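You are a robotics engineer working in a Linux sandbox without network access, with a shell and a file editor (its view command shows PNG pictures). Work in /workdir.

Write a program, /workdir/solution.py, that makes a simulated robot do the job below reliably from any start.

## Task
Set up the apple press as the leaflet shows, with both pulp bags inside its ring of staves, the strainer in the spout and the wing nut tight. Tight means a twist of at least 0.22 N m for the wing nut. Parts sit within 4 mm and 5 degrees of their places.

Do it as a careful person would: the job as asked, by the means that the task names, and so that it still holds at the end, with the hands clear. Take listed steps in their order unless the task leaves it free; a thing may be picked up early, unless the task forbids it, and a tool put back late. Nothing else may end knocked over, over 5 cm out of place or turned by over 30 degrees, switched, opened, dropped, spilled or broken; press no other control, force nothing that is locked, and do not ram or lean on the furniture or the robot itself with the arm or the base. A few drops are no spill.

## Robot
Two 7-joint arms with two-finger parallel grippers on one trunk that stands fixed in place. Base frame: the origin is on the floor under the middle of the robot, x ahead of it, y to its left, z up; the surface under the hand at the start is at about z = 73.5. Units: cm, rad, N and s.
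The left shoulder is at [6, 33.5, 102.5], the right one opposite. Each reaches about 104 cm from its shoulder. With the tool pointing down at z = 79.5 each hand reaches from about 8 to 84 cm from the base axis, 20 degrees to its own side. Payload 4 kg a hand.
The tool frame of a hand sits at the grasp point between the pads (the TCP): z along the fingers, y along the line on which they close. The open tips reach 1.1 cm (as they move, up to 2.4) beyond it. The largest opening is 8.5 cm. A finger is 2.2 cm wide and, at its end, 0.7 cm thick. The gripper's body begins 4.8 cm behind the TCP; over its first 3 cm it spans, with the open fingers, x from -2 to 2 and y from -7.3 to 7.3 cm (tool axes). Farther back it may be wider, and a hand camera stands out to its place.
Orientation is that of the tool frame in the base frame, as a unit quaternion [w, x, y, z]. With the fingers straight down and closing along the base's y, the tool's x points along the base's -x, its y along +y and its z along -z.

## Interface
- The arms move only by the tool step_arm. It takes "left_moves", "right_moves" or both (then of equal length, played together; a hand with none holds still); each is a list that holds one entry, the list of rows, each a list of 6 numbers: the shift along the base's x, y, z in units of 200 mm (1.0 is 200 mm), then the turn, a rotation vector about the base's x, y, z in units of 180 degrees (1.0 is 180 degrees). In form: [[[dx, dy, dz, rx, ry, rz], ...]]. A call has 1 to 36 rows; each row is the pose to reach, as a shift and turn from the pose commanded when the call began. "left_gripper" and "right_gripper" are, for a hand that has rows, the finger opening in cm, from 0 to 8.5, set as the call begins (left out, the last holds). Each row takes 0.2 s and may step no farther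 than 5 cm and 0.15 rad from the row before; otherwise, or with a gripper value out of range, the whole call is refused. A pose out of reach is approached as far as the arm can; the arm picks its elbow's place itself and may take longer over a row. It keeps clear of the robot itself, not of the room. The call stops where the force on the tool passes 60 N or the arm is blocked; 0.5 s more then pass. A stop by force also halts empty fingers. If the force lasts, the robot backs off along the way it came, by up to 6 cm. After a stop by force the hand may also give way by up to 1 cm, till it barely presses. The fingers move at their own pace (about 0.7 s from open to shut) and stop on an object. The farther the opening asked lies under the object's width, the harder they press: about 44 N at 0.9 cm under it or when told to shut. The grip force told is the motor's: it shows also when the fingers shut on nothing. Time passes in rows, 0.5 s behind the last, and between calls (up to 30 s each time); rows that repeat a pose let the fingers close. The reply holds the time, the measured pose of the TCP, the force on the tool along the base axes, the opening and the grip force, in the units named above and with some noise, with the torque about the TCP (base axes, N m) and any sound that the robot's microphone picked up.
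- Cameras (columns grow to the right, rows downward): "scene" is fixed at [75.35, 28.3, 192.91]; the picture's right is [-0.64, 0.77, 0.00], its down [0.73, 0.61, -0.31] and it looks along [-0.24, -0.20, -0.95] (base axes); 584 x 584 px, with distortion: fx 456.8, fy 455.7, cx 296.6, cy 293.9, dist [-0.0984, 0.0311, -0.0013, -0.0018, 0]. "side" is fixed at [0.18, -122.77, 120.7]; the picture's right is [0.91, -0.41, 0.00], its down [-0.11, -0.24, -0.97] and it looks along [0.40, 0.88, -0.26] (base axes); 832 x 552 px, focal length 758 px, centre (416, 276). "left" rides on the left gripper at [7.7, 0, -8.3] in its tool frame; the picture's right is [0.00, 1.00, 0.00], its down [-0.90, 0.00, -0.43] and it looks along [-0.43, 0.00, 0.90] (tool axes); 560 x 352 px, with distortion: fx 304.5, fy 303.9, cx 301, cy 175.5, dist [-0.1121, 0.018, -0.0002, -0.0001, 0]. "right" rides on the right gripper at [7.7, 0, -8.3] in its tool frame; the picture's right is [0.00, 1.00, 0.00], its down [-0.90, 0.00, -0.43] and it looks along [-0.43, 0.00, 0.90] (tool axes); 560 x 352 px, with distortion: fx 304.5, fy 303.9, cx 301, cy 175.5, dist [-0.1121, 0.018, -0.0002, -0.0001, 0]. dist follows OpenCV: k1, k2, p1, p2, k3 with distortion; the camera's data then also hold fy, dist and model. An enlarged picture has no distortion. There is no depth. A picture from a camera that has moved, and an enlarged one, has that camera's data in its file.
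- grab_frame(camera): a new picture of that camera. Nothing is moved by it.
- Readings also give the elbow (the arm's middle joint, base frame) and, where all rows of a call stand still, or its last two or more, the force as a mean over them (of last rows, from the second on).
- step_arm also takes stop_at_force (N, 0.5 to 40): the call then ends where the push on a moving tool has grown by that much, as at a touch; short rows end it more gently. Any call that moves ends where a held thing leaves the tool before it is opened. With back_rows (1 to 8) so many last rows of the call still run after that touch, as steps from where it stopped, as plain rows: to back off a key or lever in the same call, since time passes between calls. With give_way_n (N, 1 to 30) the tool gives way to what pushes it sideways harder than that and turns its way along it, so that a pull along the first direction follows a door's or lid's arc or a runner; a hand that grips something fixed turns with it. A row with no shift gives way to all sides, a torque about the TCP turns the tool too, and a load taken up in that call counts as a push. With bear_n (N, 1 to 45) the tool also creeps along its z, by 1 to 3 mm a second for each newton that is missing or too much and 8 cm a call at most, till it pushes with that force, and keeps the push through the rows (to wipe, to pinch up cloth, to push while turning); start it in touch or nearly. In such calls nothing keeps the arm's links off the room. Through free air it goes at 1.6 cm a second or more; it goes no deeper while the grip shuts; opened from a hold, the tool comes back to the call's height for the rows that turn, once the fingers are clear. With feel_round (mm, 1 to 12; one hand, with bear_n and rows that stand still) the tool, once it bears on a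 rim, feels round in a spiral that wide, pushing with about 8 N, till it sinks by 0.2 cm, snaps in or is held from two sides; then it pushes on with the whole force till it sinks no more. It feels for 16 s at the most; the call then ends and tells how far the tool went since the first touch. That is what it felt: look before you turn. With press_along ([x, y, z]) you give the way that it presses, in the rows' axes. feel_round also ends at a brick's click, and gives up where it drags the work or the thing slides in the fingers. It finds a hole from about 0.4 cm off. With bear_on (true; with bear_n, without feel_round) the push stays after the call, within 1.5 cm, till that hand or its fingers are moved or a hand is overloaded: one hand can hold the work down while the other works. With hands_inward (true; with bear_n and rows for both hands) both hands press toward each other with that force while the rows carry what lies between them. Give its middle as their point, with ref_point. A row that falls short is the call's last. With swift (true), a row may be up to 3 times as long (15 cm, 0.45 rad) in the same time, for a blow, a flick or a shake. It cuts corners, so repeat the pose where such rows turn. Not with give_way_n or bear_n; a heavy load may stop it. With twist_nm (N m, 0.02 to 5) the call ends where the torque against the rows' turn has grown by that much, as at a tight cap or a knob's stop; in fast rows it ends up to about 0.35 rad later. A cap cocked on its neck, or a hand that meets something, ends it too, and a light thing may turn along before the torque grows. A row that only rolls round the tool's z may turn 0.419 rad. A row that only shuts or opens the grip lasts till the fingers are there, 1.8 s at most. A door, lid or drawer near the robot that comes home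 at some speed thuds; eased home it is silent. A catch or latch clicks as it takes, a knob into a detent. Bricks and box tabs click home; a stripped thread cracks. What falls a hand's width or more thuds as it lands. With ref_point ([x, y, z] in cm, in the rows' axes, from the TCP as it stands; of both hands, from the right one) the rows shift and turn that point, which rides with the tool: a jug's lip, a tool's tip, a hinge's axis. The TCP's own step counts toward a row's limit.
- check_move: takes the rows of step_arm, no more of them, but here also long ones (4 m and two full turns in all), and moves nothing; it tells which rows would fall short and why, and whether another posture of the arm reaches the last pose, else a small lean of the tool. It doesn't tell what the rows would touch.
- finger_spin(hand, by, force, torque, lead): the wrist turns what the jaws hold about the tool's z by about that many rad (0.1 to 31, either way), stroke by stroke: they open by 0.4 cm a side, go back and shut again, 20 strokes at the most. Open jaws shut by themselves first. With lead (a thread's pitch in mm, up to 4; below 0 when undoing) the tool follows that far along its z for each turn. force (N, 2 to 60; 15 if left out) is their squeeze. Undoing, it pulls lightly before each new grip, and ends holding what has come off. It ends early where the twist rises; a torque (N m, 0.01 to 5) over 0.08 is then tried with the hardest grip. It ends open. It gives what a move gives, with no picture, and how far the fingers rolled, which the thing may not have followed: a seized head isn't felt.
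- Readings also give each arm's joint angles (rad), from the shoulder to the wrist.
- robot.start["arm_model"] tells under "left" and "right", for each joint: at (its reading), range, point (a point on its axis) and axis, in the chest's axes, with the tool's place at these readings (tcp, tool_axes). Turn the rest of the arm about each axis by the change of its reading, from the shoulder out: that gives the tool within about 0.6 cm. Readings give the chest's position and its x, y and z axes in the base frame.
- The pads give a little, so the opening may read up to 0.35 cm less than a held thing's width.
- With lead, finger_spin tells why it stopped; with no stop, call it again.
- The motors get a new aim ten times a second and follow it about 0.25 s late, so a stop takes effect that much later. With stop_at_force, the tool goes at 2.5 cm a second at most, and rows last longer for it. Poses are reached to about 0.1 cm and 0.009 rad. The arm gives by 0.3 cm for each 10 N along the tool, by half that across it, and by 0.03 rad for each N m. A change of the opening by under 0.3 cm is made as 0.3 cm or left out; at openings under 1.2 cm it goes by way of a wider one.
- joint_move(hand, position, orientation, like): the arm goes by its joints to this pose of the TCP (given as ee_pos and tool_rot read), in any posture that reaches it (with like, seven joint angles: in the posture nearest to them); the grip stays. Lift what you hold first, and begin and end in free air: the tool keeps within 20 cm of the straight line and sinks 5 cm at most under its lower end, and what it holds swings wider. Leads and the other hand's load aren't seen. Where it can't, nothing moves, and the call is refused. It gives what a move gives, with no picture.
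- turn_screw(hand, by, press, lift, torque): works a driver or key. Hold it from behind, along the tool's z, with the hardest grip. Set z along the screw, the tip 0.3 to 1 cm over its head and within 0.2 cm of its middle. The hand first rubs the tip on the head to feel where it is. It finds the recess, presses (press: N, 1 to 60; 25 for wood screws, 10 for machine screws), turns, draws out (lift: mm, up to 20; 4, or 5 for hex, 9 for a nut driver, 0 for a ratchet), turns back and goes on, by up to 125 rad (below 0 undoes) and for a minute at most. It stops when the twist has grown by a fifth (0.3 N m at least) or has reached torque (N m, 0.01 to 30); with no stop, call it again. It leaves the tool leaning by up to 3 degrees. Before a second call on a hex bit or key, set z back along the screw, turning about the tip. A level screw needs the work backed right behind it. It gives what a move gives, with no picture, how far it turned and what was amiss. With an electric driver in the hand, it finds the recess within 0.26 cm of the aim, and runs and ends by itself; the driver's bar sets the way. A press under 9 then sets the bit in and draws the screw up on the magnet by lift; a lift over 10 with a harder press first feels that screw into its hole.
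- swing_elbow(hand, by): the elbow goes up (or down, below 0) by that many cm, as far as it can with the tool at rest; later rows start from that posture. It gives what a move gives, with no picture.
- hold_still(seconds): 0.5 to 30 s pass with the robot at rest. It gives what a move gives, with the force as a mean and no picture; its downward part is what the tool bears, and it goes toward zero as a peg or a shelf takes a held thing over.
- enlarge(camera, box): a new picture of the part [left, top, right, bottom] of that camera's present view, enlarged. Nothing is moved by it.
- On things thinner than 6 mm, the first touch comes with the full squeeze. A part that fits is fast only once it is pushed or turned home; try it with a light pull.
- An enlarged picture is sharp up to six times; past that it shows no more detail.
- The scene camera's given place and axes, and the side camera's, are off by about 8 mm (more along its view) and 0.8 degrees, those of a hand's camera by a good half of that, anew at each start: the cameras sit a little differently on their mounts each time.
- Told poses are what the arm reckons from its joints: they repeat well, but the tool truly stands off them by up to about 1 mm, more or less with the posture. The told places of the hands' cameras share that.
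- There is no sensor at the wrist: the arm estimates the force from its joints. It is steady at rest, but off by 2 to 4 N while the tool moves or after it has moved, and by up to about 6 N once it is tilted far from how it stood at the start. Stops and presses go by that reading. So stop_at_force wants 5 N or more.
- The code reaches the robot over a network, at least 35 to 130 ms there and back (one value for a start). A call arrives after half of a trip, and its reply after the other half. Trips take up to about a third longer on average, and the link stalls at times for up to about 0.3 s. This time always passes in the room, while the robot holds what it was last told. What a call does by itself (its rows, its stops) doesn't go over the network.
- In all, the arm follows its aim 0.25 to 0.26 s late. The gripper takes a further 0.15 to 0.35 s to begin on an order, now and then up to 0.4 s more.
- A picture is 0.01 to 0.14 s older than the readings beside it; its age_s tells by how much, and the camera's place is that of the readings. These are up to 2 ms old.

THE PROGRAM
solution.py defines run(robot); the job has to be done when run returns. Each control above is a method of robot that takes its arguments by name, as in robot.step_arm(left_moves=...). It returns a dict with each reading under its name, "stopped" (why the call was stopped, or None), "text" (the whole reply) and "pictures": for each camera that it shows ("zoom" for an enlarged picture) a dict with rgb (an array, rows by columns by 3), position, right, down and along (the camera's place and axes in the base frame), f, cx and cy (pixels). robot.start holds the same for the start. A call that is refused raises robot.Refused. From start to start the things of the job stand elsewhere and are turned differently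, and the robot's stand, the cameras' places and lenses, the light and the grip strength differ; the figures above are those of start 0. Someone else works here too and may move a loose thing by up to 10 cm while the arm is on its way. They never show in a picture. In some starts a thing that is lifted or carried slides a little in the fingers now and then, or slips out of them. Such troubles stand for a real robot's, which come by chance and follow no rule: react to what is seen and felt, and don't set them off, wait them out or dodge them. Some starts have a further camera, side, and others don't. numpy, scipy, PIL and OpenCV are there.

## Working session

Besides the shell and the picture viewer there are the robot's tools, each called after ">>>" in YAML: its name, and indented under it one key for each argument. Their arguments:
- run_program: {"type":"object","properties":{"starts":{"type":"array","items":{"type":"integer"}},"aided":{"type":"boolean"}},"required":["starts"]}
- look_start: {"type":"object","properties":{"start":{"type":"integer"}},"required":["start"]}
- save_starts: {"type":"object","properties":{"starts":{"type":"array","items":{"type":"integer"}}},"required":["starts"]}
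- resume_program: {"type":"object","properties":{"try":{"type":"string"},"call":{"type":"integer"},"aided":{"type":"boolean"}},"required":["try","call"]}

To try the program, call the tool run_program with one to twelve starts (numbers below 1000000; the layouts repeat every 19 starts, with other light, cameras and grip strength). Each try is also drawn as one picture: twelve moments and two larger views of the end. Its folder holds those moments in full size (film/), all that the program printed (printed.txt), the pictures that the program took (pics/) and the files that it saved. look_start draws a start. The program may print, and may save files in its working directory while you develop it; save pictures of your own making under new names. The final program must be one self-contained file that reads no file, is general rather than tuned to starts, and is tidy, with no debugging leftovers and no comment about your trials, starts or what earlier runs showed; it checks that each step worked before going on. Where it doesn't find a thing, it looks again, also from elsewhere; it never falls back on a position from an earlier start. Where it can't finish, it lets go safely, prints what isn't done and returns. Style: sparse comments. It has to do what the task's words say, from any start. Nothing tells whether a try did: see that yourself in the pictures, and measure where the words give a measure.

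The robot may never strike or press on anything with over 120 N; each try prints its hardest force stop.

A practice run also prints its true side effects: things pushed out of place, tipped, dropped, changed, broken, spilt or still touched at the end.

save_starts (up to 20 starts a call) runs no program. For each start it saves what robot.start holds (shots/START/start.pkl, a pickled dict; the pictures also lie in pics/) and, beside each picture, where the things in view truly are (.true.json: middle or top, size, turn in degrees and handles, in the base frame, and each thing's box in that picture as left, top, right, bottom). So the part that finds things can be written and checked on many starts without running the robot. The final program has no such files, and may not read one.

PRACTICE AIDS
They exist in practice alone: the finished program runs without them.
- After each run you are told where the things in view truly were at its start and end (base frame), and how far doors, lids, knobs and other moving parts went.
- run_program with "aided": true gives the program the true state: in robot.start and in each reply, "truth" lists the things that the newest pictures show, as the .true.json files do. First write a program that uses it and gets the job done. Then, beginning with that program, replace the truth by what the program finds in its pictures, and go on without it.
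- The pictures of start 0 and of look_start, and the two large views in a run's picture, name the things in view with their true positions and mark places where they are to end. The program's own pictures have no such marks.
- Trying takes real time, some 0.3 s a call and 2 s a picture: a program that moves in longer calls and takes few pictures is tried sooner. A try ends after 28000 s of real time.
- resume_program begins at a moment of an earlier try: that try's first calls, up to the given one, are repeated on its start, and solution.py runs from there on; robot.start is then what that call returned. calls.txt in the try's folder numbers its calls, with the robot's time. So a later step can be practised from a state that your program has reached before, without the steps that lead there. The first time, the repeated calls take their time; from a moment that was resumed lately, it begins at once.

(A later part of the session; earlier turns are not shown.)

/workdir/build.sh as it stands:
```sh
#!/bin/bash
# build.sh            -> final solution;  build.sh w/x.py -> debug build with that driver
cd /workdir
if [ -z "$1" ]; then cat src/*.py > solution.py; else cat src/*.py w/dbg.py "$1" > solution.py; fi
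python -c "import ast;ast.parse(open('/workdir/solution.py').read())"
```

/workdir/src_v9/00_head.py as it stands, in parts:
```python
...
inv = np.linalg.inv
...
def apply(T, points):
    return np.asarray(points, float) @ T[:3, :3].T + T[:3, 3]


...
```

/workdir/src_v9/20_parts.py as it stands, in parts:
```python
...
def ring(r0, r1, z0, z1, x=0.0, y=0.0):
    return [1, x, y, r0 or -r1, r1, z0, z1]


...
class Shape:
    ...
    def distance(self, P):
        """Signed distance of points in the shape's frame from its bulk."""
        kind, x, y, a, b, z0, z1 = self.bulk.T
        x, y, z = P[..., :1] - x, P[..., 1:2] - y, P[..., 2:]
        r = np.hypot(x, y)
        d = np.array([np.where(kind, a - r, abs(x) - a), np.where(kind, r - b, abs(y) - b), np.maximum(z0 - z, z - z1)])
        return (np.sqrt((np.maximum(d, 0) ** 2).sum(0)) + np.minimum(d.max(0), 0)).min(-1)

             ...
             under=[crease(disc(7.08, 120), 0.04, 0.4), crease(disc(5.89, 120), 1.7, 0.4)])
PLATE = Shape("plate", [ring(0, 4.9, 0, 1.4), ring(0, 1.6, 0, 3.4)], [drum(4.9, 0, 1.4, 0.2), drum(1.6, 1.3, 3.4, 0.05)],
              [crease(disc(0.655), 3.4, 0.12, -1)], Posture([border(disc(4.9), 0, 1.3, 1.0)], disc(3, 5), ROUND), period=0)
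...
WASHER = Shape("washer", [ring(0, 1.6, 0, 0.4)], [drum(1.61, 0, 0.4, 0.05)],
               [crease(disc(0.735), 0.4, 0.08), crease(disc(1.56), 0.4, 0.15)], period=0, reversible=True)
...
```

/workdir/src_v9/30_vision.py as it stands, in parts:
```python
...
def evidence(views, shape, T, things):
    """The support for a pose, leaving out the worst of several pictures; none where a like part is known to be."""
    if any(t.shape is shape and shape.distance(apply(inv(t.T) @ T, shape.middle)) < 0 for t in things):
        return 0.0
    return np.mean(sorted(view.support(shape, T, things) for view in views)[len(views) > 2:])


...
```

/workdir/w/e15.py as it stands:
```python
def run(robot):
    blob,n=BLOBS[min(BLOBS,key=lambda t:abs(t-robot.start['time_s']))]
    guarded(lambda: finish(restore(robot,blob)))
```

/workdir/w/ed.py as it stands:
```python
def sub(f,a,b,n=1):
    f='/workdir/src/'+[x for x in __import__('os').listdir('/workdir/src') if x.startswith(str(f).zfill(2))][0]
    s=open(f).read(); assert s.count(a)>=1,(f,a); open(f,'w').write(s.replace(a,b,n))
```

```bash
cd /workdir; grep -E 'PLAN|LOCATED|PRINT' runs/046_start146/log.txt | cut -c1-150 | head -50; awk '/^\[54[0-9]\]/{f=1} /^\[558\]/{f=0} f' runs/046_start146/log.txt | cut -c1-150 | tail -22
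```

```text
[549] LOCATED washer (49.33 44.21 74.92 y15.7 t0.7) [49.33 44.21 75.12] table
[549] PLAN washer left cost 5.0 w 3.2 g 14 table (49.34 44.23 77.37 y-29.3 t0.7) pull [0. 0.] -> tray (41.09 26.11 78.35 y-116.1 t0.0) slack 0
[557] PRINT Trouble: the washer was missed
[574] LOCATED washer (49.12 43.51 74.87 y137.3 t1.1) [49.12 43.52 75.07] table
[574] PRINT Trouble: the washer cannot be taken where it seems to lie
[712] LOCATED washer (46.05 43.95 76.52 y31.2 t4.5) [46.06 43.96 76.72] table
[712] PLAN washer left cost 2.9 w 3.2 g 7 table (46.18 44.09 78.85 y-118.7 t4.5) pull [0. 0.] -> tray (41.09 26.11 78.23 y-116.1 t0.0) slack 0
[763] PRINT Trouble: the tray does not take the washer
[784] LOCATED tray (42.16 28.30 73.50 y63.6 t0.0) [42.16 28.3  74.28] table
[784] PLAN washer left cost 3.0 w 3.2 g 8 table (45.92 43.54 78.84 y-120.8 t5.7) pull [0. 0.] -> tray (41.08 25.65 78.20 y-86.4 t10.0) slack 0
[834] PRINT Trouble: the tray does not take the washer
[855] LOCATED tray (42.33 28.36 73.50 y64.3 t0.0) [42.33 28.36 74.28] table
[855] PLAN washer left cost 2.7 w 3.2 g 9 table (45.85 43.33 78.84 y66.4 t5.7) pull [0. 0.] -> tray (41.42 26.47 78.20 y-115.7 t10.0) slack 0
[905] PRINT Trouble: the tray does not take the washer
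[926] LOCATED tray (42.28 28.38 73.50 y63.8 t0.0) [42.28 28.38 74.28] table
[926] PLAN washer left cost 3.5 w 3.2 g 10 table (46.32 43.30 78.75 y-74.3 t17.1) pull [0. 0.] -> tray (41.23 25.34 78.09 y-86.2 t20.0) slack 0
[976] PRINT Trouble: the tray does not take the washer
[997] LOCATED tray (42.36 28.31 73.50 y64.4 t0.0) [42.36 28.31 74.28] table
[997] PLAN washer left cost 3.4 w 3.2 g 11 table (46.05 42.97 78.77 y81.1 t15.5) pull [0. 0.] -> tray (41.62 26.78 78.09 y-115.6 t20.0) slack 0
[1047] PRINT Trouble: the tray does not take the washer
[1070] LOCATED tray (42.45 28.33 73.50 y64.3 t0.0) [42.45 28.33 74.28] table
[1070] PLAN washer left cost 4.3 w 3.2 g 15 table (46.22 43.59 78.96 y-69.6 t5.7) pull [0. 0.] -> tray (41.73 25.90 78.32 y-25.7 t10.0) slack 0
[1076] PRINT Trouble: the washer slipped out of the fingers
[1094] LOCATED washer (48.15 41.23 74.93 y-3.9 t1.3) [48.16 41.24 75.13] table
[1094] PLAN washer left cost 6.5 w 3.2 g 14 table (48.20 41.26 77.39 y131.1 t1.3) pull [0. 0.] -> tray (41.37 26.08 78.35 y-115.7 t0.0) slack 0
[1101] PRINT Trouble: the washer was missed
[1118] LOCATED washer (47.57 40.72 74.98 y85.3 t3.3) [47.58 40.72 75.18] table
[1118] PLAN washer left cost 4.8 w 3.2 g 16 table (47.66 40.37 77.40 y84.7 t9.0) pull [0. 0.] -> tray (41.54 26.44 78.32 y-115.7 t10.0) slack 0
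[1124] PRINT Trouble: the washer was missed
[1141] LOCATED washer (47.65 40.75 74.95 y-1.4 t1.5) [47.64 40.75 75.15] table
[1141] PLAN washer left cost 6.8 w 3.2 g 24 table (47.80 40.59 77.52 y-31.9 t20.5) pull [0. 0.] -> tray (41.27 25.86 78.47 y-115.7 t20.0) slack 0
[1160] PLAN plate left cost 0.8 w 3.2 g 0 table (46.02 44.04 77.83 y-150.0 t0.0) pull [0. 0.] -> pan (65.62 13.68 88.83 y-2.3 t0.0) slack 0
[1180] PLAN block left cost 0.0 w 4.8 g 0 table (54.01 53.96 77.13 y-135.0 t0.0) pull [0. 0.] -> pan (65.62 13.68 91.53 y-2.3 t0.0) slack 0
[1202] PLAN washer left cost 1.5 w 3.2 g 7 tray (41.42 26.21 78.23 y-115.7 t0.0) pull [0. 0.] -> pan (65.62 13.68 93.83 y-2.3 t0.0) slack 0.45
[1224] PLAN wing nut left cost 2.4 w 8.0 g 1 table (42.76 -2.89 75.46 y177.1 t20.0) pull [0. 0.] -> pan (65.64 14.23 95.18 y-92.3 t70.0) slack 0
[1347] PRINT done
[544]   join l   t1363 [54.27 39.2  95.17] g 8.51 F [1.5 0.7 1.1] M [-0.2   0.3   0.12] q [-0.4  0.7 -0.5  1.3  0.2  1.4  1.3]  
[546]   join l   t1367 [41.47 44.74 94.87] g 8.51 F [1.7 0.3 0.6] M [-0.09  0.26 -0.01] q [-1.5  0.6 -1.3  2.   0.3  0.9  2.3]  
[548]   join l   t1370 [48.71 56.34 92.55] g 8.51 F [3.1 1.4 2.9] M [ 0.01  0.49 -0.26] q [-1.1  0.9 -0.4  1.2 -0.4  1.5  1.9]  
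[549] free washer [5, 6, 7, 8] 0.99 [49.33 44.21 75.04] tilt 1
[549] free washer [5, 6, 7, 8] 0.93 [49.28 44.2  75.12] tilt 11
[549] free washer [5, 6, 7, 8] 0.99 [49.33 44.21 75.04] tilt 1
[549] free washer [5, 6, 7, 8] 0.75 [46.   44.07 76.6 ] tilt 2
[549] free washer [5, 6, 7, 8] 0.89 [45.97 44.04 76.69] tilt 0
[549] LOCATED washer (49.33 44.21 74.92 y15.7 t0.7) [49.33 44.21 75.12] table
[549] MARK c549
[549] PLAN washer left cost 5.0 w 3.2 g 14 table (49.34 44.23 77.37 y-29.3 t0.7) pull [0. 0.] -> tray (41.09 26.11 78.35 y-116.1 t0.0) slack 0
[550]   step l 2 {'left_gripper': 4.4} t1390 [48.7  56.35 92.57] g 4.46 F [3.2 1.7 2.7] M [-0.06  0.49 -0.29] q [-1.1  0.9 -0.4  1.2 -0.4  1.5  1.9]  
[551]   join l   t1395 [49.34 44.31 84.9 ] g 4.46 F [ 0.9 -0.2  1.4] M [0.   0.21 0.01] q [-0.6  0.6 -0.5  1.8  0.4  0.8  0.4]  
[552]   step l 3  t1396 [49.34 44.26 82.35] g 4.46 F [0.2 0.5 0.9] M [-0.07  0.11  0.03] q [-0.6  0.7 -0.5  1.8  0.4  0.8  0.4]  
[553] fit washer pics [9] (49.35 44.17 74.92 y150.7 t0.7) moved [ 0.02 -0.04  0.  ] [0. 0. 0.] sup 1.00
[554]   step l 4 {'stop_at_force': 9} t1399 [49.36 44.17 77.38] g 4.46 F [0.4 0.3 0.9] M [-0.11  0.13  0.03] q [-0.5  0.8 -0.4  1.8  0.4  0.6  0.4]  
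[555]   step l 2 {'left_gripper': 1.7} t1401 [49.44 44.19 77.68] g 1.75 F [0.5 0.9 4.2] M [-0.17  0.18  0.11] q [-0.5  0.8 -0.4  1.8  0.4  0.7  0.4] s
[556]   step l 2 {'left_gripper': 4.4} t1402 [49.44 44.19 77.67] g 4.46 F [0.6 0.8 3.1] M [-0.17  0.16  0.11] q [-0.5  0.8 -0.4  1.8  0.4  0.7  0.4]  
[557]   step l 3  t1404 [49.37 44.28 82.35] g 4.46 F [ 1.   1.2 -0.8] M [-0.26  0.17  0.03] q [-0.6  0.7 -0.5  1.8  0.4  0.8  0.4]  
[557] PRINT Trouble: the washer was missed
[557] MARK l557
[557] LOCATE washer (49.35 44.17 74.92 y150.7 t0.7)
```

```bash
cd /workdir/w; cat > /tmp/e.py <<'E'
from ed import sub
sub(20,'''[ring(0, 4.9, 0, 1.4), ring(0, 1.6, 0, 3.4)]''','''[ring(0, 4.9, 0, 1.27), ring(0, 1.6, 0, 3.4)]''')
sub(30,'''    if any(t.shape is shape and shape.distance(apply(inv(t.T) @ T, shape.middle)) < 0 for t in things):
''','''    alike = (PLATE,) if shape is WASHER else (shape,)  # the plate's hub is as wide as the washer
    if any(t.shape in alike and t.shape.distance(apply(inv(t.T) @ T, shape.middle)) < 0 for t in things):
''')
E
PYTHONPATH=.:$PYTHONPATH python /tmp/e.py; cat b.py e15.py > drv.py; cd ..; ./build.sh w/drv.py; grep -n "PLATE" src/*.py | cut -c1-170
```

```text
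src/20_parts.py:240:PLATE = Shape("plate", [ring(0, 4.9, 0, 1.27), ring(0, 1.6, 0, 3.4)], [drum(4.9, 0, 1.4, 0.2), drum(1.6, 1.3, 3.4, 0.05)],
src/20_parts.py:260:          Place(PLATE, flat(z=11.0), 8.7),
src/30_vision.py:243:    alike = (PLATE,) if shape is WASHER else (shape,)  # the plate's hub is as wide as the washer
src/45_grasps.py:53:    PLATE: grasps((0, 0, 2.7), 0, 0.7, (3.2, 4.6, 3.9), LEANS) + by_faces((0, 3.9, 0.7), 0.9, (1.4, 2.8, 2.4), 2),
src/50_scene.py:88:        for shape in (LEAFLET, JUG, RACK, RACK, PLATE, TRAY, NUT, BAG, BAG, HOOP, BLOCK):
src/50_scene.py:136:        upright = 0.05 * (shape is PLATE)  # upside down, it has no hub to be missed in the pictures
src/50_scene.py:155:            poses = [best_shift(views, shape, raised(plate.T, 1.4), (), 4.2, 0.14) for plate in self.every(PLATE)]
src/60_job.py:249:        foot = pos(self.every(PLATE)[0].T)
src/60_job.py:255:        thing = next((t for shape in (WASHER, BLOCK, PLATE) for t in self.every(shape) if t.holder is self.pan), stray)
src/60_job.py:262:            stray.put(stray.T, thing if thing.shape is PLATE else None)
src/60_job.py:311:ORDER = (STRAINER, BAG, STAVE, HOOP, PLATE, BLOCK, WASHER, NUT)
```

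>>> resume_program:
  try: "043_start146"
  call: 530
  aided: true

```text
start 146: the program ran to its end; ended at 1815 s after 229 calls; force stops 0; side effects: none; picture: runs/048_start146/film.png
truly, at the start (base frame, cm): apple press pan middle [64.4, 13.7, 83.4], turned -92.0 degrees; beech stave middle [59.3, 34.9, 79.6], turned 11.0 degrees; beech stave middle [64.6, 35.9, 79.6], turned 11.0 degrees; beech stave middle [69.9, 37.0, 79.6], turned 11.0 degrees; beech stave middle [60.3, 29.8, 79.6], turned 11.0 degrees; beech stave middle [65.6, 30.8, 79.6], turned 11.0 degrees; beech stave middle [70.9, 31.9, 79.6], turned 11.0 degrees; beech stave middle [60.7, -3.1, 79.6], turned -18.0 degrees; beech stave middle [65.8, -4.8, 79.6], turned -18.0 degrees; beech stave middle [71.0, -6.4, 79.6], turned -18.0 degrees; beech stave middle [59.1, -8.1, 79.6], turned -18.0 degrees; beech stave middle [64.2, -9.7, 79.6], turned -18.0 degrees; beech stave middle [69.4, -11.4, 79.6], turned -18.0 degrees; apple pulp bag middle [44.5, 45.7, 76.5], turned -31.0 degrees; apple pulp bag middle [45.7, 58.8, 76.5], turned -105.0 degrees; spout strainer middle [43.2, 30.6, 75.8], turned -116.0 degrees
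truly, at the end (base frame, cm): apple press pan middle [64.4, 13.7, 83.4], turned -92.0 degrees; beech stave middle [67.4, 19.4, 84.0], turned -17.0 degrees; beech stave middle [70.0, 17.8, 84.0], turned -47.0 degrees; beech stave middle [71.4, 15.0, 84.0], turned -78.0 degrees; beech stave middle [63.8, 7.9, 84.0], turned -17.0 degrees; beech stave middle [66.9, 7.8, 84.0], turned 12.0 degrees; beech stave middle [69.6, 9.3, 84.0], turned 43.0 degrees; beech stave middle [61.5, 18.1, 84.0], turned -138.0 degrees; beech stave middle [64.3, 19.5, 84.0], turned 12.0 degrees; beech stave middle [71.3, 11.9, 84.0], turned 73.0 degrees; beech stave middle [59.8, 15.5, 84.0], turned 72.0 degrees; beech stave middle [59.7, 12.4, 84.0], turned -77.0 degrees; beech stave middle [61.2, 9.6, 84.0], turned -47.0 degrees; apple pulp bag middle [65.9, 16.4, 81.5], turned 86.0 degrees; spout strainer middle [53.6, 14.1, 80.4], turned 88.0 degrees; top hoop middle [65.6, 13.6, 88.8], turned -92.0 degrees
[757] done
```

```bash
cd /workdir; cp -r src src_v10; ./build.sh; wc -l solution.py; head -30 solution.py; grep -n '#' solution.py | cut -c1-170; grep -nE 'open\(|pickle|truth|import |print\(' solution.py | cut -c1-150; python -m pyflakes solution.py 2>&1 | head; awk 'length>140' solution.py | wc -l
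```

```text
1974 solution.py
"""Sets up the apple press: strainer, bags, staves, hoop, plate, block, washer, wing nut."""
import collections
import contextlib
import copy
import functools
import itertools

import cv2
import numpy as np
from scipy.spatial import ConvexHull
from scipy.spatial.transform import Rotation

PI = np.pi
rad = np.radians
inv = np.linalg.inv
UP = np.array([0.0, 0.0, 1.0])
TABLE = 73.5


class Trouble(Exception):
    """A step did not work out; the job may try it again."""


class Hopeless(Exception):
    """The job cannot be finished."""


class Astray(Trouble):
    """A thing is not where it was taken to be."""

36:# ---------------------------------------------------------------- geometry (cm, rad; poses are 4 x 4)
145:# ---------------------------------------------------------------- arms
314:# ---------------------------------------------------------------- shapes of the parts
564:# A place's depth is the way from first touch to home; a part may be let go at the heights in slack.
580:# ---------------------------------------------------------------- vision
721:            shown &= self.look_up(self.colour("ruddy"), P) < 0.5  # an edge with red on both sides is the pan's own
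821:    alike = (PLATE,) if shape is WASHER else (shape,)  # the plate's hub is as wide as the washer
908:# ---------------------------------------------------------------- finding a part that has fallen
1046:# ---------------------------------------------------------------- free paths and viewpoints
1159:# ---------------------------------------------------------------- grasps
1163:# A part rests at T; the hand has it slack higher. It clears the site along pull and then up by rise, the open hand along way.
1306:# ---------------------------------------------------------------- finding the parts
1439:        upright = 0.05 * (shape is PLATE)  # upside down, it has no hub to be missed in the pictures
1509:# ---------------------------------------------------------------- moving a part
1521:# How a part may be left on the table for a new grasp, if it cannot be stood up.
1632:        if thing.shape is BAG:  # gripped off its middle, it swivels back as it is let go
1815:# ---------------------------------------------------------------- the job
2:import collections
3:import contextlib
4:import copy
5:import functools
6:import itertools
8:import cv2
9:import numpy as np
10:from scipy.spatial import ConvexHull
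11:from scipy.spatial.transform import Rotation
1938:                print("Trouble:", trouble)
1972:        print("Stopped:", failure)
1974:    print("Not done: " + "; ".join(job.undone()) if job.undone() else "The press is set up and its wing nut is tight.")
python3.13: No module named pyflakes
1
```

>>> run_program:
  starts: [151,152,153,154,155,156,157,158,159,160,161,162]

```text
start 151: the program ran to its end; ended at 1436 s after 628 calls; force stops 0; side effects: none; picture: runs/049_start151/film.png
truly, at the start (base frame, cm): apple press pan middle [64.3, 1.6, 83.4], turned -89.0 degrees; beech stave middle [58.9, 24.6, 79.6], turned -6.0 degrees; beech stave middle [64.3, 24.0, 79.6], turned -6.0 degrees; beech stave middle [69.7, 23.4, 79.6], turned -6.0 degrees; beech stave middle [58.4, 19.4, 79.6], turned -6.0 degrees; beech stave middle [63.7, 18.8, 79.6], turned -6.0 degrees; beech stave middle [69.1, 18.3, 79.6], turned -6.0 degrees; beech stave middle [61.6, -14.8, 79.6], turned 5.0 degrees; beech stave middle [67.0, -14.4, 79.6], turned 5.0 degrees; beech stave middle [72.3, -13.9, 79.6], turned 5.0 degrees; beech stave middle [62.0, -20.0, 79.6], turned 5.0 degrees; beech stave middle [67.4, -19.6, 79.6], turned 5.0 degrees; beech stave middle [72.8, -19.1, 79.6], turned 5.0 degrees; apple pulp bag middle [51.0, 36.6, 76.5], turned -177.0 degrees; apple pulp bag middle [53.3, 49.4, 76.5], turned -110.0 degrees; spout strainer middle [51.7, 21.9, 75.8], turned -89.0 degrees
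truly, at the end (base frame, cm): apple press pan middle [64.3, 1.6, 83.4], turned -89.0 degrees; beech stave middle [61.2, 5.7, 84.0], turned 46.0 degrees; beech stave middle [63.8, 7.3, 84.0], turned 16.0 degrees; beech stave middle [69.6, 5.9, 84.0], turned -44.0 degrees; beech stave middle [59.7, -0.1, 84.0], turned 106.0 degrees; beech stave middle [66.9, 7.4, 84.0], turned -14.0 degrees; beech stave middle [71.2, 3.2, 84.0], turned -74.0 degrees; beech stave middle [61.3, -2.8, 84.0], turned 136.0 degrees; beech stave middle [67.1, -4.2, 84.0], turned 16.0 degrees; beech stave middle [71.3, 0.1, 84.0], turned 76.0 degrees; beech stave middle [59.7, 3.0, 84.0], turned 76.0 degrees; beech stave middle [64.0, -4.2, 84.0], turned -14.0 degrees; beech stave middle [69.8, -2.6, 84.0], turned 46.0 degrees; apple pulp bag middle [65.5, -1.3, 81.5], turned -88.0 degrees; apple pulp bag middle [65.7, 4.6, 81.5], turned 86.0 degrees; spout strainer middle [53.5, 1.3, 80.4], turned 91.0 degrees
The press is set up and its wing nut is tight.

start 152: the program ran to its end; ended at 1633 s after 670 calls; force stops 0; side effects: none; picture: runs/049_start152/film.png
truly, at the start (base frame, cm): apple press pan middle [54.5, 2.1, 83.4], turned -90.0 degrees; beech stave middle [46.2, 31.7, 79.6], turned 6.0 degrees; beech stave middle [51.5, 32.3, 79.6], turned 6.0 degrees; beech stave middle [56.9, 32.9, 79.6], turned 6.0 degrees; beech stave middle [46.8, 26.5, 79.6], turned 6.0 degrees; beech stave middle [52.1, 27.1, 79.6], turned 6.0 degrees; beech stave middle [57.5, 27.7, 79.6], turned 6.0 degrees; beech stave middle [34.9, -14.0, 79.6], turned 1.0 degrees; beech stave middle [40.3, -13.9, 79.6], turned 1.0 degrees; beech stave middle [45.7, -13.8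, 79.6], turned 1.0 degrees; beech stave middle [35.0, -19.2, 79.6], turned 1.0 degrees; beech stave middle [40.4, -19.1, 79.6], turned 1.0 degrees; beech stave middle [45.8, -19.0, 79.6], turned 1.0 degrees; apple pulp bag middle [34.2, 8.0, 76.5], turned 154.0 degrees; apple pulp bag middle [33.6, 53.8, 76.5], turned 16.0 degrees; spout strainer middle [34.6, 27.7, 75.8], turned -95.0 degrees
truly, at the end (base frame, cm): apple press pan middle [54.5, 2.1, 83.4], turned -90.0 degrees; beech stave middle [51.6, 6.3, 84.0], turned 45.0 degrees; beech stave middle [57.3, -3.7, 84.0], turned 15.0 degrees; beech stave middle [61.6, 3.6, 84.0], turned -75.0 degrees; beech stave middle [54.2, -3.7, 84.0], turned 165.0 degrees; beech stave middle [60.0, 6.3, 84.0], turned 135.0 degrees; beech stave middle [61.5, 0.5, 84.0], turned -105.0 degrees; beech stave middle [54.2, 7.9, 84.0], turned -165.0 degrees; beech stave middle [51.5, -2.1, 84.0], turned 135.0 degrees; beech stave middle [60.0, -2.2, 84.0], turned -135.0 degrees; beech stave middle [49.9, 3.6, 84.0], turned -105.0 degrees; beech stave middle [50.0, 0.6, 84.0], turned 105.0 degrees; beech stave middle [57.3, 7.9, 84.0], turned 165.0 degrees; apple pulp bag middle [55.7, -0.8, 81.5], turned -88.0 degrees; apple pulp bag middle [55.8, 5.0, 81.5], turned 89.0 degrees; spout strainer middle [43.7, 2.2, 80.4], turned 90.0 degrees
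Trouble: the wing nut has been moved
The press is set up and its wing nut is tight.

start 153: the program ran to its end; ended at 1263 s after 583 calls; force stops 0; side effects: none; picture: runs/049_start153/film.png
truly, at the start (base frame, cm): apple press pan middle [55.6, 8.3, 83.4], turned -89.0 degrees; beech stave middle [49.2, 37.0, 79.6], turned -10.0 degrees; beech stave middle [54.5, 36.1, 79.6], turned -10.0 degrees; beech stave middle [59.8, 35.2, 79.6], turned -10.0 degrees; beech stave middle [48.3, 31.9, 79.6], turned -10.0 degrees; beech stave middle [53.6, 31.0, 79.6], turned -10.0 degrees; beech stave middle [59.0, 30.1, 79.6], turned -10.0 degrees; beech stave middle [46.8, -8.7, 79.6], turned -5.0 degrees; beech stave middle [52.2, -9.2, 79.6], turned -5.0 degrees; beech stave middle [57.5, -9.6, 79.6], turned -5.0 degrees; beech stave middle [46.3, -13.9, 79.6], turned -5.0 degrees; beech stave middle [51.7, -14.4, 79.6], turned -5.0 degrees; beech stave middle [57.1, -14.8, 79.6], turned -5.0 degrees; apple pulp bag middle [74.4, 44.7, 76.5], turned 99.0 degrees; apple pulp bag middle [77.5, 31.7, 76.5], turned 54.0 degrees; spout strainer middle [37.0, 34.1, 75.8], turned -78.0 degrees
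truly, at the end (base frame, cm): apple press pan middle [55.6, 8.3, 83.4], turned -89.0 degrees; beech stave middle [55.3, 2.5, 84.0], turned -14.0 degrees; beech stave middle [58.4, 2.6, 84.0], turned -164.0 degrees; beech stave middle [62.6, 6.8, 84.0], turned -104.0 degrees; beech stave middle [58.3, 14.1, 84.0], turned -14.0 degrees; beech stave middle [60.9, 12.6, 84.0], turned -44.0 degrees; beech stave middle [62.5, 9.9, 84.0], turned -74.0 degrees; beech stave middle [52.5, 12.5, 84.0], turned -134.0 degrees; beech stave middle [55.2, 14.1, 84.0], turned 16.0 degrees; beech stave middle [61.0, 4.2, 84.0], turned 46.0 degrees; beech stave middle [51.0, 9.8, 84.0], turned 76.0 degrees; beech stave middle [51.0, 6.7, 84.0], turned -74.0 degrees; beech stave middle [52.6, 4.0, 84.0], turned -44.0 degrees; apple pulp bag middle [56.8, 5.4, 81.5], turned -92.0 degrees; apple pulp bag middle [56.9, 11.2, 81.5], turned 90.0 degrees; spout strainer middle [44.7, 8.1, 80.4], turned -89.0 degrees
The press is set up and its wing nut is tight.

start 154: the program ran to its end; ended at 1327 s after 584 calls; force stops 0; side effects: none; picture: runs/049_start154/film.png
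truly, at the start (base frame, cm): apple press pan middle [53.0, 4.7, 83.4], turned -97.0 degrees; beech stave middle [49.4, 26.2, 79.6], turned -1.0 degrees; beech stave middle [54.8, 26.0, 79.6], turned -1.0 degrees; beech stave middle [60.2, 25.9, 79.6], turned -1.0 degrees; beech stave middle [49.3, 21.0, 79.6], turned -1.0 degrees; beech stave middle [54.7, 20.8, 79.6], turned -1.0 degrees; beech stave middle [60.1, 20.7, 79.6], turned -1.0 degrees; beech stave middle [38.8, -12.5, 79.6], turned 2.0 degrees; beech stave middle [44.2, -12.3, 79.6], turned 2.0 degrees; beech stave middle [49.6, -12.2, 79.6], turned 2.0 degrees; beech stave middle [39.0, -17.7, 79.6], turned 2.0 degrees; beech stave middle [44.4, -17.5, 79.6], turned 2.0 degrees; beech stave middle [49.8, -17.4, 79.6], turned 2.0 degrees; apple pulp bag middle [30.9, 35.7, 76.5], turned -60.0 degrees; apple pulp bag middle [44.6, 45.8, 76.5], turned 163.0 degrees; spout strainer middle [41.1, 28.3, 75.8], turned -93.0 degrees
truly, at the end (base frame, cm): apple press pan middle [53.1, 4.7, 83.4], turned -97.0 degrees; beech stave middle [56.5, 10.2, 84.0], turned -22.0 degrees; beech stave middle [55.1, -1.3, 84.0], turned 8.0 degrees; beech stave middle [58.0, -0.1, 84.0], turned -141.0 degrees; beech stave middle [52.0, -0.9, 84.0], turned -22.0 degrees; beech stave middle [60.1, 5.5, 84.0], turned -82.0 degrees; beech stave middle [59.8, 2.4, 84.0], turned -111.0 degrees; beech stave middle [50.5, 9.3, 84.0], turned 38.0 degrees; beech stave middle [53.4, 10.6, 84.0], turned 9.0 degrees; beech stave middle [58.9, 8.3, 84.0], turned -51.0 degrees; beech stave middle [48.7, 6.8, 84.0], turned 69.0 degrees; beech stave middle [48.4, 3.7, 84.0], turned -81.0 degrees; beech stave middle [49.6, 0.9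, 84.0], turned -52.0 degrees; apple pulp bag middle [54.7, 7.3, 81.5], turned 84.0 degrees; apple pulp bag middle [53.9, 1.6, 81.5], turned -95.0 degrees; spout strainer middle [42.3, 6.0, 80.4], turned 83.0 degrees
The press is set up and its wing nut is tight.

start 155: the program ran to its end; ended at 1531 s after 681 calls; force stops 0; side effects: none; picture: runs/049_start155/film.png
truly, at the start (base frame, cm): apple press pan middle [55.5, 10.6, 83.4], turned -94.0 degrees; beech stave middle [53.9, 32.7, 79.6], turned 12.0 degrees; beech stave middle [59.2, 33.9, 79.6], turned 12.0 degrees; beech stave middle [64.5, 35.0, 79.6], turned 12.0 degrees; beech stave middle [55.0, 27.6, 79.6], turned 12.0 degrees; beech stave middle [60.3, 28.8, 79.6], turned 12.0 degrees; beech stave middle [65.6, 30.0, 79.6], turned 12.0 degrees; beech stave middle [54.3, -6.6, 79.6], turned 7.0 degrees; beech stave middle [59.6, -6.0, 79.6], turned 7.0 degrees; beech stave middle [65.0, -5.3, 79.6], turned 7.0 degrees; beech stave middle [54.9, -11.8, 79.6], turned 7.0 degrees; beech stave middle [60.3, -11.1, 79.6], turned 7.0 degrees; beech stave middle [65.6, -10.5, 79.6], turned 7.0 degrees; apple pulp bag middle [65.9, 44.7, 76.5], turned 102.0 degrees; apple pulp bag middle [54.3, 46.6, 76.5], turned -47.0 degrees; spout strainer middle [43.1, 36.0, 75.8], turned -128.0 degrees
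truly, at the end (base frame, cm): apple press pan middle [55.5, 10.6, 83.4], turned -94.0 degrees; beech stave middle [54.7, 4.8, 84.0], turned -19.0 degrees; beech stave middle [57.8, 4.6, 84.0], turned 11.0 degrees; beech stave middle [60.6, 6.0, 84.0], turned -139.0 degrees; beech stave middle [61.2, 14.4, 84.0], turned -49.0 degrees; beech stave middle [62.6, 11.6, 84.0], turned -79.0 degrees; beech stave middle [62.3, 8.5, 84.0], turned -109.0 degrees; beech stave middle [52.7, 15.0, 84.0], turned -140.0 degrees; beech stave middle [55.5, 16.4, 84.0], turned 11.0 degrees; beech stave middle [58.6, 16.2, 84.0], turned -19.0 degrees; beech stave middle [51.0, 12.4, 84.0], turned 71.0 degrees; beech stave middle [50.8, 9.4, 84.0], turned -80.0 degrees; beech stave middle [52.1, 6.6, 84.0], turned 130.0 degrees; apple pulp bag middle [57.0, 13.2, 81.5], turned 85.0 degrees; apple pulp bag middle [56.8, 7.6, 81.5], turned -90.0 degrees; spout strainer middle [44.7, 11.4, 80.4], turned 86.0 degrees
Trouble: the pulp bag has been moved
The press is set up and its wing nut is tight.

start 156: the program ran to its end; ended at 1313 s after 580 calls; force stops 0; side effects: none; picture: runs/049_start156/film.png
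truly, at the start (base frame, cm): apple press pan middle [50.0, 12.5, 83.4], turned -91.0 degrees; beech stave middle [52.6, 37.2, 79.6], turned 21.0 degrees; beech stave middle [57.7, 39.1, 79.6], turned 21.0 degrees; beech stave middle [62.7, 41.0, 79.6], turned 21.0 degrees; beech stave middle [54.5, 32.3, 79.6], turned 21.0 degrees; beech stave middle [59.5, 34.2, 79.6], turned 21.0 degrees; beech stave middle [64.6, 36.1, 79.6], turned 21.0 degrees; beech stave middle [51.1, -2.8, 79.6], turned -1.0 degrees; beech stave middle [56.5, -2.8, 79.6], turned -1.0 degrees; beech stave middle [61.9, -2.9, 79.6], turned -1.0 degrees; beech stave middle [51.0, -8.0, 79.6], turned -1.0 degrees; beech stave middle [56.4, -8.0, 79.6], turned -1.0 degrees; beech stave middle [61.8, -8.1, 79.6], turned -1.0 degrees; apple pulp bag middle [35.8, 51.4, 76.5], turned 0.0 degrees; apple pulp bag middle [41.0, 63.9, 76.5], turned 38.0 degrees; spout strainer middle [42.7, 34.4, 75.8], turned -100.0 degrees
truly, at the end (base frame, cm): apple press pan middle [50.0, 12.5, 83.4], turned -91.0 degrees; beech stave middle [49.6, 6.7, 84.0], turned -16.0 degrees; beech stave middle [52.7, 6.7, 84.0], turned 14.0 degrees; beech stave middle [55.4, 8.2, 84.0], turned 44.0 degrees; beech stave middle [55.4, 16.6, 84.0], turned -46.0 degrees; beech stave middle [57.0, 13.9, 84.0], turned -76.0 degrees; beech stave middle [56.9, 10.9, 84.0], turned -106.0 degrees; beech stave middle [47.0, 16.7, 84.0], turned -136.0 degrees; beech stave middle [49.7, 18.2, 84.0], turned 14.0 degrees; beech stave middle [52.8, 18.2, 84.0], turned 164.0 degrees; beech stave middle [45.4, 14.1, 84.0], turned 74.0 degrees; beech stave middle [45.4, 11.0, 84.0], turned 104.0 degrees; beech stave middle [46.9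, 8.3, 84.0], turned -46.0 degrees; apple pulp bag middle [51.2, 15.3, 81.5], turned 88.0 degrees; apple pulp bag middle [51.3, 9.5, 81.5], turned -90.0 degrees; spout strainer middle [39.2, 12.6, 80.4], turned 89.0 degrees
The press is set up and its wing nut is tight.

start 157: the program ran to its end; ended at 1322 s after 596 calls; force stops 0; side effects: none; picture: runs/049_start157/film.png
truly, at the start (base frame, cm): apple press pan middle [45.6, 14.6, 83.4], turned -176.0 degrees; beech stave middle [38.3, 38.7, 79.6], turned 4.0 degrees; beech stave middle [43.7, 39.1, 79.6], turned 4.0 degrees; beech stave middle [49.1, 39.5, 79.6], turned 4.0 degrees; beech stave middle [38.7, 33.5, 79.6], turned 4.0 degrees; beech stave middle [44.1, 33.9, 79.6], turned 4.0 degrees; beech stave middle [49.5, 34.3, 79.6], turned 4.0 degrees; beech stave middle [46.3, -3.0, 79.6], turned -5.0 degrees; beech stave middle [51.7, -3.5, 79.6], turned -5.0 degrees; beech stave middle [57.1, -4.0, 79.6], turned -5.0 degrees; beech stave middle [45.8, -8.2, 79.6], turned -5.0 degrees; beech stave middle [51.2, -8.7, 79.6], turned -5.0 degrees; beech stave middle [56.6, -9.2, 79.6], turned -5.0 degrees; apple pulp bag middle [27.4, 46.0, 76.5], turned -92.0 degrees; apple pulp bag middle [35.6, 67.0, 76.5], turned 75.0 degrees; spout strainer middle [29.1, 30.9, 75.8], turned -99.0 degrees
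truly, at the end (base frame, cm): apple press pan middle [45.6, 14.6, 83.4], turned -176.0 degrees; beech stave middle [39.9, 14.4, 84.0], turned 80.0 degrees; beech stave middle [40.1, 11.4, 84.0], turned -71.0 degrees; beech stave middle [51.6, 12.3, 84.0], turned -100.0 degrees; beech stave middle [41.2, 17.3, 84.0], turned 50.0 degrees; beech stave middle [43.7, 19.0, 84.0], turned 20.0 degrees; beech stave middle [47.7, 7.7, 84.0], turned -160.0 degrees; beech stave middle [41.8, 8.8, 84.0], turned -41.0 degrees; beech stave middle [44.6, 7.5, 84.0], turned -11.0 degrees; beech stave middle [50.3, 9.5, 84.0], turned -130.0 degrees; beech stave middle [46.8, 19.2, 84.0], turned -11.0 degrees; beech stave middle [49.6, 17.9, 84.0], turned -41.0 degrees; beech stave middle [51.4, 15.4, 84.0], turned -70.0 degrees; apple pulp bag middle [42.9, 13.2, 81.5], turned -176.0 degrees; apple pulp bag middle [48.7, 13.6, 81.5], turned 5.0 degrees; spout strainer middle [44.8, 25.3, 80.4], turned 4.0 degrees
The press is set up and its wing nut is tight.

start 158: the program ran to its end; ended at 1317 s after 589 calls; force stops 0; side effects: none; picture: runs/049_start158/film.png
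truly, at the start (base frame, cm): apple press pan middle [52.3, 3.2, 83.4], turned -83.0 degrees; beech stave middle [55.6, 26.5, 79.6], turned -11.0 degrees; beech stave middle [60.9, 25.5, 79.6], turned -11.0 degrees; beech stave middle [66.2, 24.5, 79.6], turned -11.0 degrees; beech stave middle [54.7, 21.4, 79.6], turned -11.0 degrees; beech stave middle [60.0, 20.4, 79.6], turned -11.0 degrees; beech stave middle [65.3, 19.4, 79.6], turned -11.0 degrees; beech stave middle [50.0, -16.8, 79.6], turned 7.0 degrees; beech stave middle [55.3, -16.1, 79.6], turned 7.0 degrees; beech stave middle [60.7, -15.4, 79.6], turned 7.0 degrees; beech stave middle [50.7, -22.0, 79.6], turned 7.0 degrees; beech stave middle [56.0, -21.3, 79.6], turned 7.0 degrees; beech stave middle [61.4, -20.6, 79.6], turned 7.0 degrees; apple pulp bag middle [28.4, 5.1, 76.5], turned 126.0 degrees; apple pulp bag middle [34.7, 40.2, 76.5], turned 25.0 degrees; spout strainer middle [36.5, 29.6, 75.8], turned -97.0 degrees
truly, at the end (base frame, cm): apple press pan middle [52.3, 3.1, 83.4], turned -83.0 degrees; beech stave middle [52.7, -2.6, 84.0], turned -8.0 degrees; beech stave middle [55.8, -2.3, 84.0], turned -158.0 degrees; beech stave middle [59.4, 2.4, 84.0], turned 82.0 degrees; beech stave middle [57.2, 8.0, 84.0], turned -38.0 degrees; beech stave middle [59.1, 5.5, 84.0], turned -68.0 degrees; beech stave middle [58.2, -0.4, 84.0], turned -128.0 degrees; beech stave middle [47.6, 4.2, 84.0], turned 82.0 degrees; beech stave middle [48.0, 1.1, 84.0], turned 112.0 degrees; beech stave middle [49.8, -1.4, 84.0], turned -38.0 degrees; beech stave middle [48.8, 7.0, 84.0], turned 52.0 degrees; beech stave middle [51.3, 8.9, 84.0], turned 22.0 degrees; beech stave middle [54.4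, 9.2, 84.0], turned -8.0 degrees; apple pulp bag middle [53.9, 0.4, 81.5], turned -80.0 degrees; apple pulp bag middle [53.4, 6.0, 81.5], turned 96.0 degrees; spout strainer middle [41.6, 1.8, 80.4], turned 97.0 degrees
The press is set up and its wing nut is tight.

start 159: the program ran to its end; ended at 1386 s after 613 calls; force stops 0; side effects: none; picture: runs/049_start159/film.png
truly, at the start (base frame, cm): apple press pan middle [67.5, 2.8, 83.4], turned -95.0 degrees; beech stave middle [67.7, 33.7, 79.6], turned -21.0 degrees; beech stave middle [72.7, 31.7, 79.6], turned -21.0 degrees; beech stave middle [77.7, 29.8, 79.6], turned -21.0 degrees; beech stave middle [65.8, 28.9, 79.6], turned -21.0 degrees; beech stave middle [70.8, 26.9, 79.6], turned -21.0 degrees; beech stave middle [75.8, 24.9, 79.6], turned -21.0 degrees; beech stave middle [64.2, -15.3, 79.6], turned -2.0 degrees; beech stave middle [69.6, -15.5, 79.6], turned -2.0 degrees; beech stave middle [75.0, -15.7, 79.6], turned -2.0 degrees; beech stave middle [64.0, -20.5, 79.6], turned -2.0 degrees; beech stave middle [69.4, -20.7, 79.6], turned -2.0 degrees; beech stave middle [74.8, -20.9, 79.6], turned -2.0 degrees; apple pulp bag middle [51.0, 37.1, 76.5], turned 95.0 degrees; apple pulp bag middle [56.8, 50.5, 76.5], turned -44.0 degrees; spout strainer middle [49.9, 21.2, 75.8], turned -96.0 degrees
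truly, at the end (base frame, cm): apple press pan middle [67.5, 2.8, 83.4], turned -95.0 degrees; beech stave middle [64.1, -1.1, 84.0], turned -50.0 degrees; beech stave middle [70.7, 8.4, 84.0], turned -20.0 degrees; beech stave middle [74.5, 3.8, 84.0], turned -80.0 degrees; beech stave middle [67.6, 8.6, 84.0], turned 10.0 degrees; beech stave middle [66.6, -2.9, 84.0], turned -19.0 degrees; beech stave middle [73.2, 6.6, 84.0], turned -50.0 degrees; beech stave middle [64.8, 7.3, 84.0], turned 40.0 degrees; beech stave middle [69.7, -3.2, 84.0], turned 10.0 degrees; beech stave middle [74.3, 0.6, 84.0], turned 70.0 degrees; beech stave middle [63.0, 4.7, 84.0], turned 70.0 degrees; beech stave middle [62.8, 1.7, 84.0], turned 101.0 degrees; beech stave middle [72.5, -1.9, 84.0], turned 40.0 degrees; apple pulp bag middle [69.1, 5.5, 81.5], turned 84.0 degrees; apple pulp bag middle [68.6, -0.2, 81.5], turned -92.0 degrees; spout strainer middle [56.7, 3.8, 80.4], turned 85.0 degrees
The press is set up and its wing nut is tight.

start 160: the program ran to its end; ended at 1462 s after 647 calls; force stops 0; side effects: none; picture: runs/049_start160/film.png
truly, at the start (base frame, cm): apple press pan middle [54.7, 4.0, 83.4], turned -94.0 degrees; beech stave middle [44.0, 25.5, 79.6], turned -5.0 degrees; beech stave middle [49.4, 25.1, 79.6], turned -5.0 degrees; beech stave middle [54.8, 24.7, 79.6], turned -5.0 degrees; beech stave middle [43.6, 20.4, 79.6], turned -5.0 degrees; beech stave middle [49.0, 19.9, 79.6], turned -5.0 degrees; beech stave middle [54.4, 19.5, 79.6], turned -5.0 degrees; beech stave middle [41.2, -18.3, 79.6], turned 8.0 degrees; beech stave middle [46.5, -17.6, 79.6], turned 8.0 degrees; beech stave middle [51.9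, -16.8, 79.6], turned 8.0 degrees; beech stave middle [41.9, -23.5, 79.6], turned 8.0 degrees; beech stave middle [47.3, -22.7, 79.6], turned 8.0 degrees; beech stave middle [52.6, -21.9, 79.6], turned 8.0 degrees; apple pulp bag middle [75.5, 32.0, 76.5], turned 71.0 degrees; apple pulp bag middle [40.1, 45.5, 76.5], turned -20.0 degrees; spout strainer middle [33.3, 21.7, 75.8], turned -96.0 degrees
truly, at the end (base frame, cm): apple press pan middle [54.7, 4.0, 83.4], turned -94.0 degrees; beech stave middle [53.9, -1.8, 84.0], turned -19.0 degrees; beech stave middle [57.0, -2.0, 84.0], turned 11.0 degrees; beech stave middle [61.8, 5.0, 84.0], turned -79.0 degrees; beech stave middle [57.8, 9.5, 84.0], turned -19.0 degrees; beech stave middle [60.4, 7.8, 84.0], turned -49.0 degrees; beech stave middle [61.6, 1.9, 84.0], turned -109.0 degrees; beech stave middle [51.9, 8.4, 84.0], turned -139.0 degrees; beech stave middle [54.8, 9.8, 84.0], turned -169.0 degrees; beech stave middle [59.8, -0.6, 84.0], turned 41.0 degrees; beech stave middle [50.2, 5.8, 84.0], turned -109.0 degrees; beech stave middle [50.0, 2.7, 84.0], turned 101.0 degrees; beech stave middle [51.4, 0.0, 84.0], turned 131.0 degrees; apple pulp bag middle [56.2, 6.7, 81.5], turned 85.0 degrees; apple pulp bag middle [55.6, 1.1, 81.5], turned -93.0 degrees; spout strainer middle [43.9, 4.7, 80.4], turned 86.0 degrees
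Trouble: the hoop slipped out of the fingers
The press is set up and its wing nut is tight.

start 161: the program ran to its end; ended at 1400 s after 612 calls; force stops 0; side effects: none; picture: runs/049_start161/film.png
truly, at the start (base frame, cm): apple press pan middle [60.9, -0.4, 83.4], turned -82.0 degrees; beech stave middle [61.8, 26.8, 79.6], turned -30.0 degrees; beech stave middle [66.5, 24.1, 79.6], turned -30.0 degrees; beech stave middle [71.2, 21.5, 79.6], turned -30.0 degrees; beech stave middle [59.2, 22.3, 79.6], turned -30.0 degrees; beech stave middle [63.9, 19.6, 79.6], turned -30.0 degrees; beech stave middle [68.6, 16.9, 79.6], turned -30.0 degrees; beech stave middle [50.6, -19.0, 79.6], turned -31.0 degrees; beech stave middle [55.2, -21.8, 79.6], turned -31.0 degrees; beech stave middle [59.8, -24.6, 79.6], turned -31.0 degrees; beech stave middle [47.9, -23.5, 79.6], turned -31.0 degrees; beech stave middle [52.5, -26.3, 79.6], turned -31.0 degrees; beech stave middle [57.1, -29.1, 79.6], turned -31.0 degrees; apple pulp bag middle [44.7, 31.5, 76.5], turned 57.0 degrees; apple pulp bag middle [52.9, 42.9, 76.5], turned -174.0 degrees; spout strainer middle [41.9, 16.4, 75.8], turned -98.0 degrees
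truly, at the end (base frame, cm): apple press pan middle [60.9, -0.4, 83.4], turned -82.0 degrees; beech stave middle [59.8, 5.3, 84.0], turned 23.0 degrees; beech stave middle [62.8, 5.6, 84.0], turned -7.0 degrees; beech stave middle [67.6, 2.0, 84.0], turned -67.0 degrees; beech stave middle [56.1, 0.5, 84.0], turned 83.0 degrees; beech stave middle [61.4, -6.2, 84.0], turned 173.0 degrees; beech stave middle [65.7, 4.5, 84.0], turned -37.0 degrees; beech stave middle [56.6, -2.6, 84.0], turned -67.0 degrees; beech stave middle [64.4, -5.8, 84.0], turned -157.0 degrees; beech stave middle [68.0, -1.1, 84.0], turned 83.0 degrees; beech stave middle [57.3, 3.4, 84.0], turned -127.0 degrees; beech stave middle [58.5, -5.1, 84.0], turned -37.0 degrees; beech stave middle [66.9, -3.9, 84.0], turned -127.0 degrees; apple pulp bag middle [61.9, 2.5, 81.5], turned 96.0 degrees; apple pulp bag middle [62.5, -3.1, 81.5], turned -81.0 degrees; spout strainer middle [50.2, -1.9, 80.4], turned 98.0 degrees
The press is set up and its wing nut is tight.

start 162: the program ran to its end; ended at 1444 s after 644 calls; force stops 0; side effects: none; picture: runs/049_start162/film.png
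truly, at the start (base frame, cm): apple press pan middle [51.0, 9.9, 83.4], turned -96.0 degrees; beech stave middle [44.8, 36.7, 79.6], turned 2.0 degrees; beech stave middle [50.2, 36.9, 79.6], turned 2.0 degrees; beech stave middle [55.6, 37.0, 79.6], turned 2.0 degrees; beech stave middle [44.9, 31.5, 79.6], turned 2.0 degrees; beech stave middle [50.3, 31.7, 79.6], turned 2.0 degrees; beech stave middle [55.7, 31.8, 79.6], turned 2.0 degrees; beech stave middle [48.6, -9.4, 79.6], turned -1.0 degrees; beech stave middle [54.0, -9.5, 79.6], turned -1.0 degrees; beech stave middle [59.4, -9.6, 79.6], turned -1.0 degrees; beech stave middle [48.5, -14.6, 79.6], turned -1.0 degrees; beech stave middle [53.9, -14.7, 79.6], turned -1.0 degrees; beech stave middle [59.3, -14.8, 79.6], turned -1.0 degrees; apple pulp bag middle [34.4, 46.5, 76.5], turned -125.0 degrees; apple pulp bag middle [40.0, 58.5, 76.5], turned -162.0 degrees; spout strainer middle [35.7, 35.5, 75.8], turned -85.0 degrees
truly, at the end (base frame, cm): apple press pan middle [51.0, 9.9, 83.4], turned -96.0 degrees; beech stave middle [50.1, 4.1, 84.0], turned -21.0 degrees; beech stave middle [53.2, 3.8, 84.0], turned 9.0 degrees; beech stave middle [56.0, 5.1, 84.0], turned -141.0 degrees; beech stave middle [56.9, 13.5, 84.0], turned -51.0 degrees; beech stave middle [58.2, 10.7, 84.0], turned -81.0 degrees; beech stave middle [57.8, 7.6, 84.0], turned -111.0 degrees; beech stave middle [48.5, 14.4, 84.0], turned -141.0 degrees; beech stave middle [51.3, 15.7, 84.0], turned 9.0 degrees; beech stave middle [54.4, 15.3, 84.0], turned -21.0 degrees; beech stave middle [46.6, 11.9, 84.0], turned 69.0 degrees; beech stave middle [46.3, 8.8, 84.0], turned 99.0 degrees; beech stave middle [47.6,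 6.0, 84.0], turned -51.0 degrees; apple pulp bag middle [52.6, 12.6, 81.5], turned 83.0 degrees; apple pulp bag middle [51.9, 6.8, 81.5], turned -97.0 degrees; spout strainer middle [40.3, 10.9, 80.4], turned -96.0 degrees
Trouble: the hoop slipped out of the fingers
The press is set up and its wing nut is tight.
```

```bash
cd /workdir; cmp solution.py runs/049_start151/solution.py && echo same; ls runs/049_start151 runs/049_start151/film; ls runs/049_start151/pics | tail -12; python - <<'E'
import cv2,glob,numpy as np
ims=[]
for s in range(151,163):
    f=sorted(glob.glob(f'runs/049_start{s}/pics/*.png'),key=lambda p:int(p.split('/')[-1].split('_')[0]))[-1]
    im=cv2.imread(f); im=cv2.resize(im,(480,302)); cv2.putText(im,str(s),(5,25),0,.8,(0,0,255),2); ims.append(im)
cv2.imwrite('w/b.png',np.vstack([np.hstack(ims[k:k+4]) for k in (0,4,8)]))
E
```

```text
same
runs/049_start151:
calls.txt
film
film.png
pics
printed.txt
solution.py

runs/049_start151/film:
00_0s.png
01_45s.png
02_93s.png
03_169s.png
04_258s.png
05_363s.png
06_448s.png
07_619s.png
08_860s.png
09_1066s.png
10_1252s.png
11_1436s.png
643_zoom.json
643_zoom.png
649_zoom.json
649_zoom.png
656_zoom.json
656_zoom.png
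675_zoom.json
675_zoom.png
679_zoom.json
679_zoom.png
681_zoom.json
681_zoom.png
```

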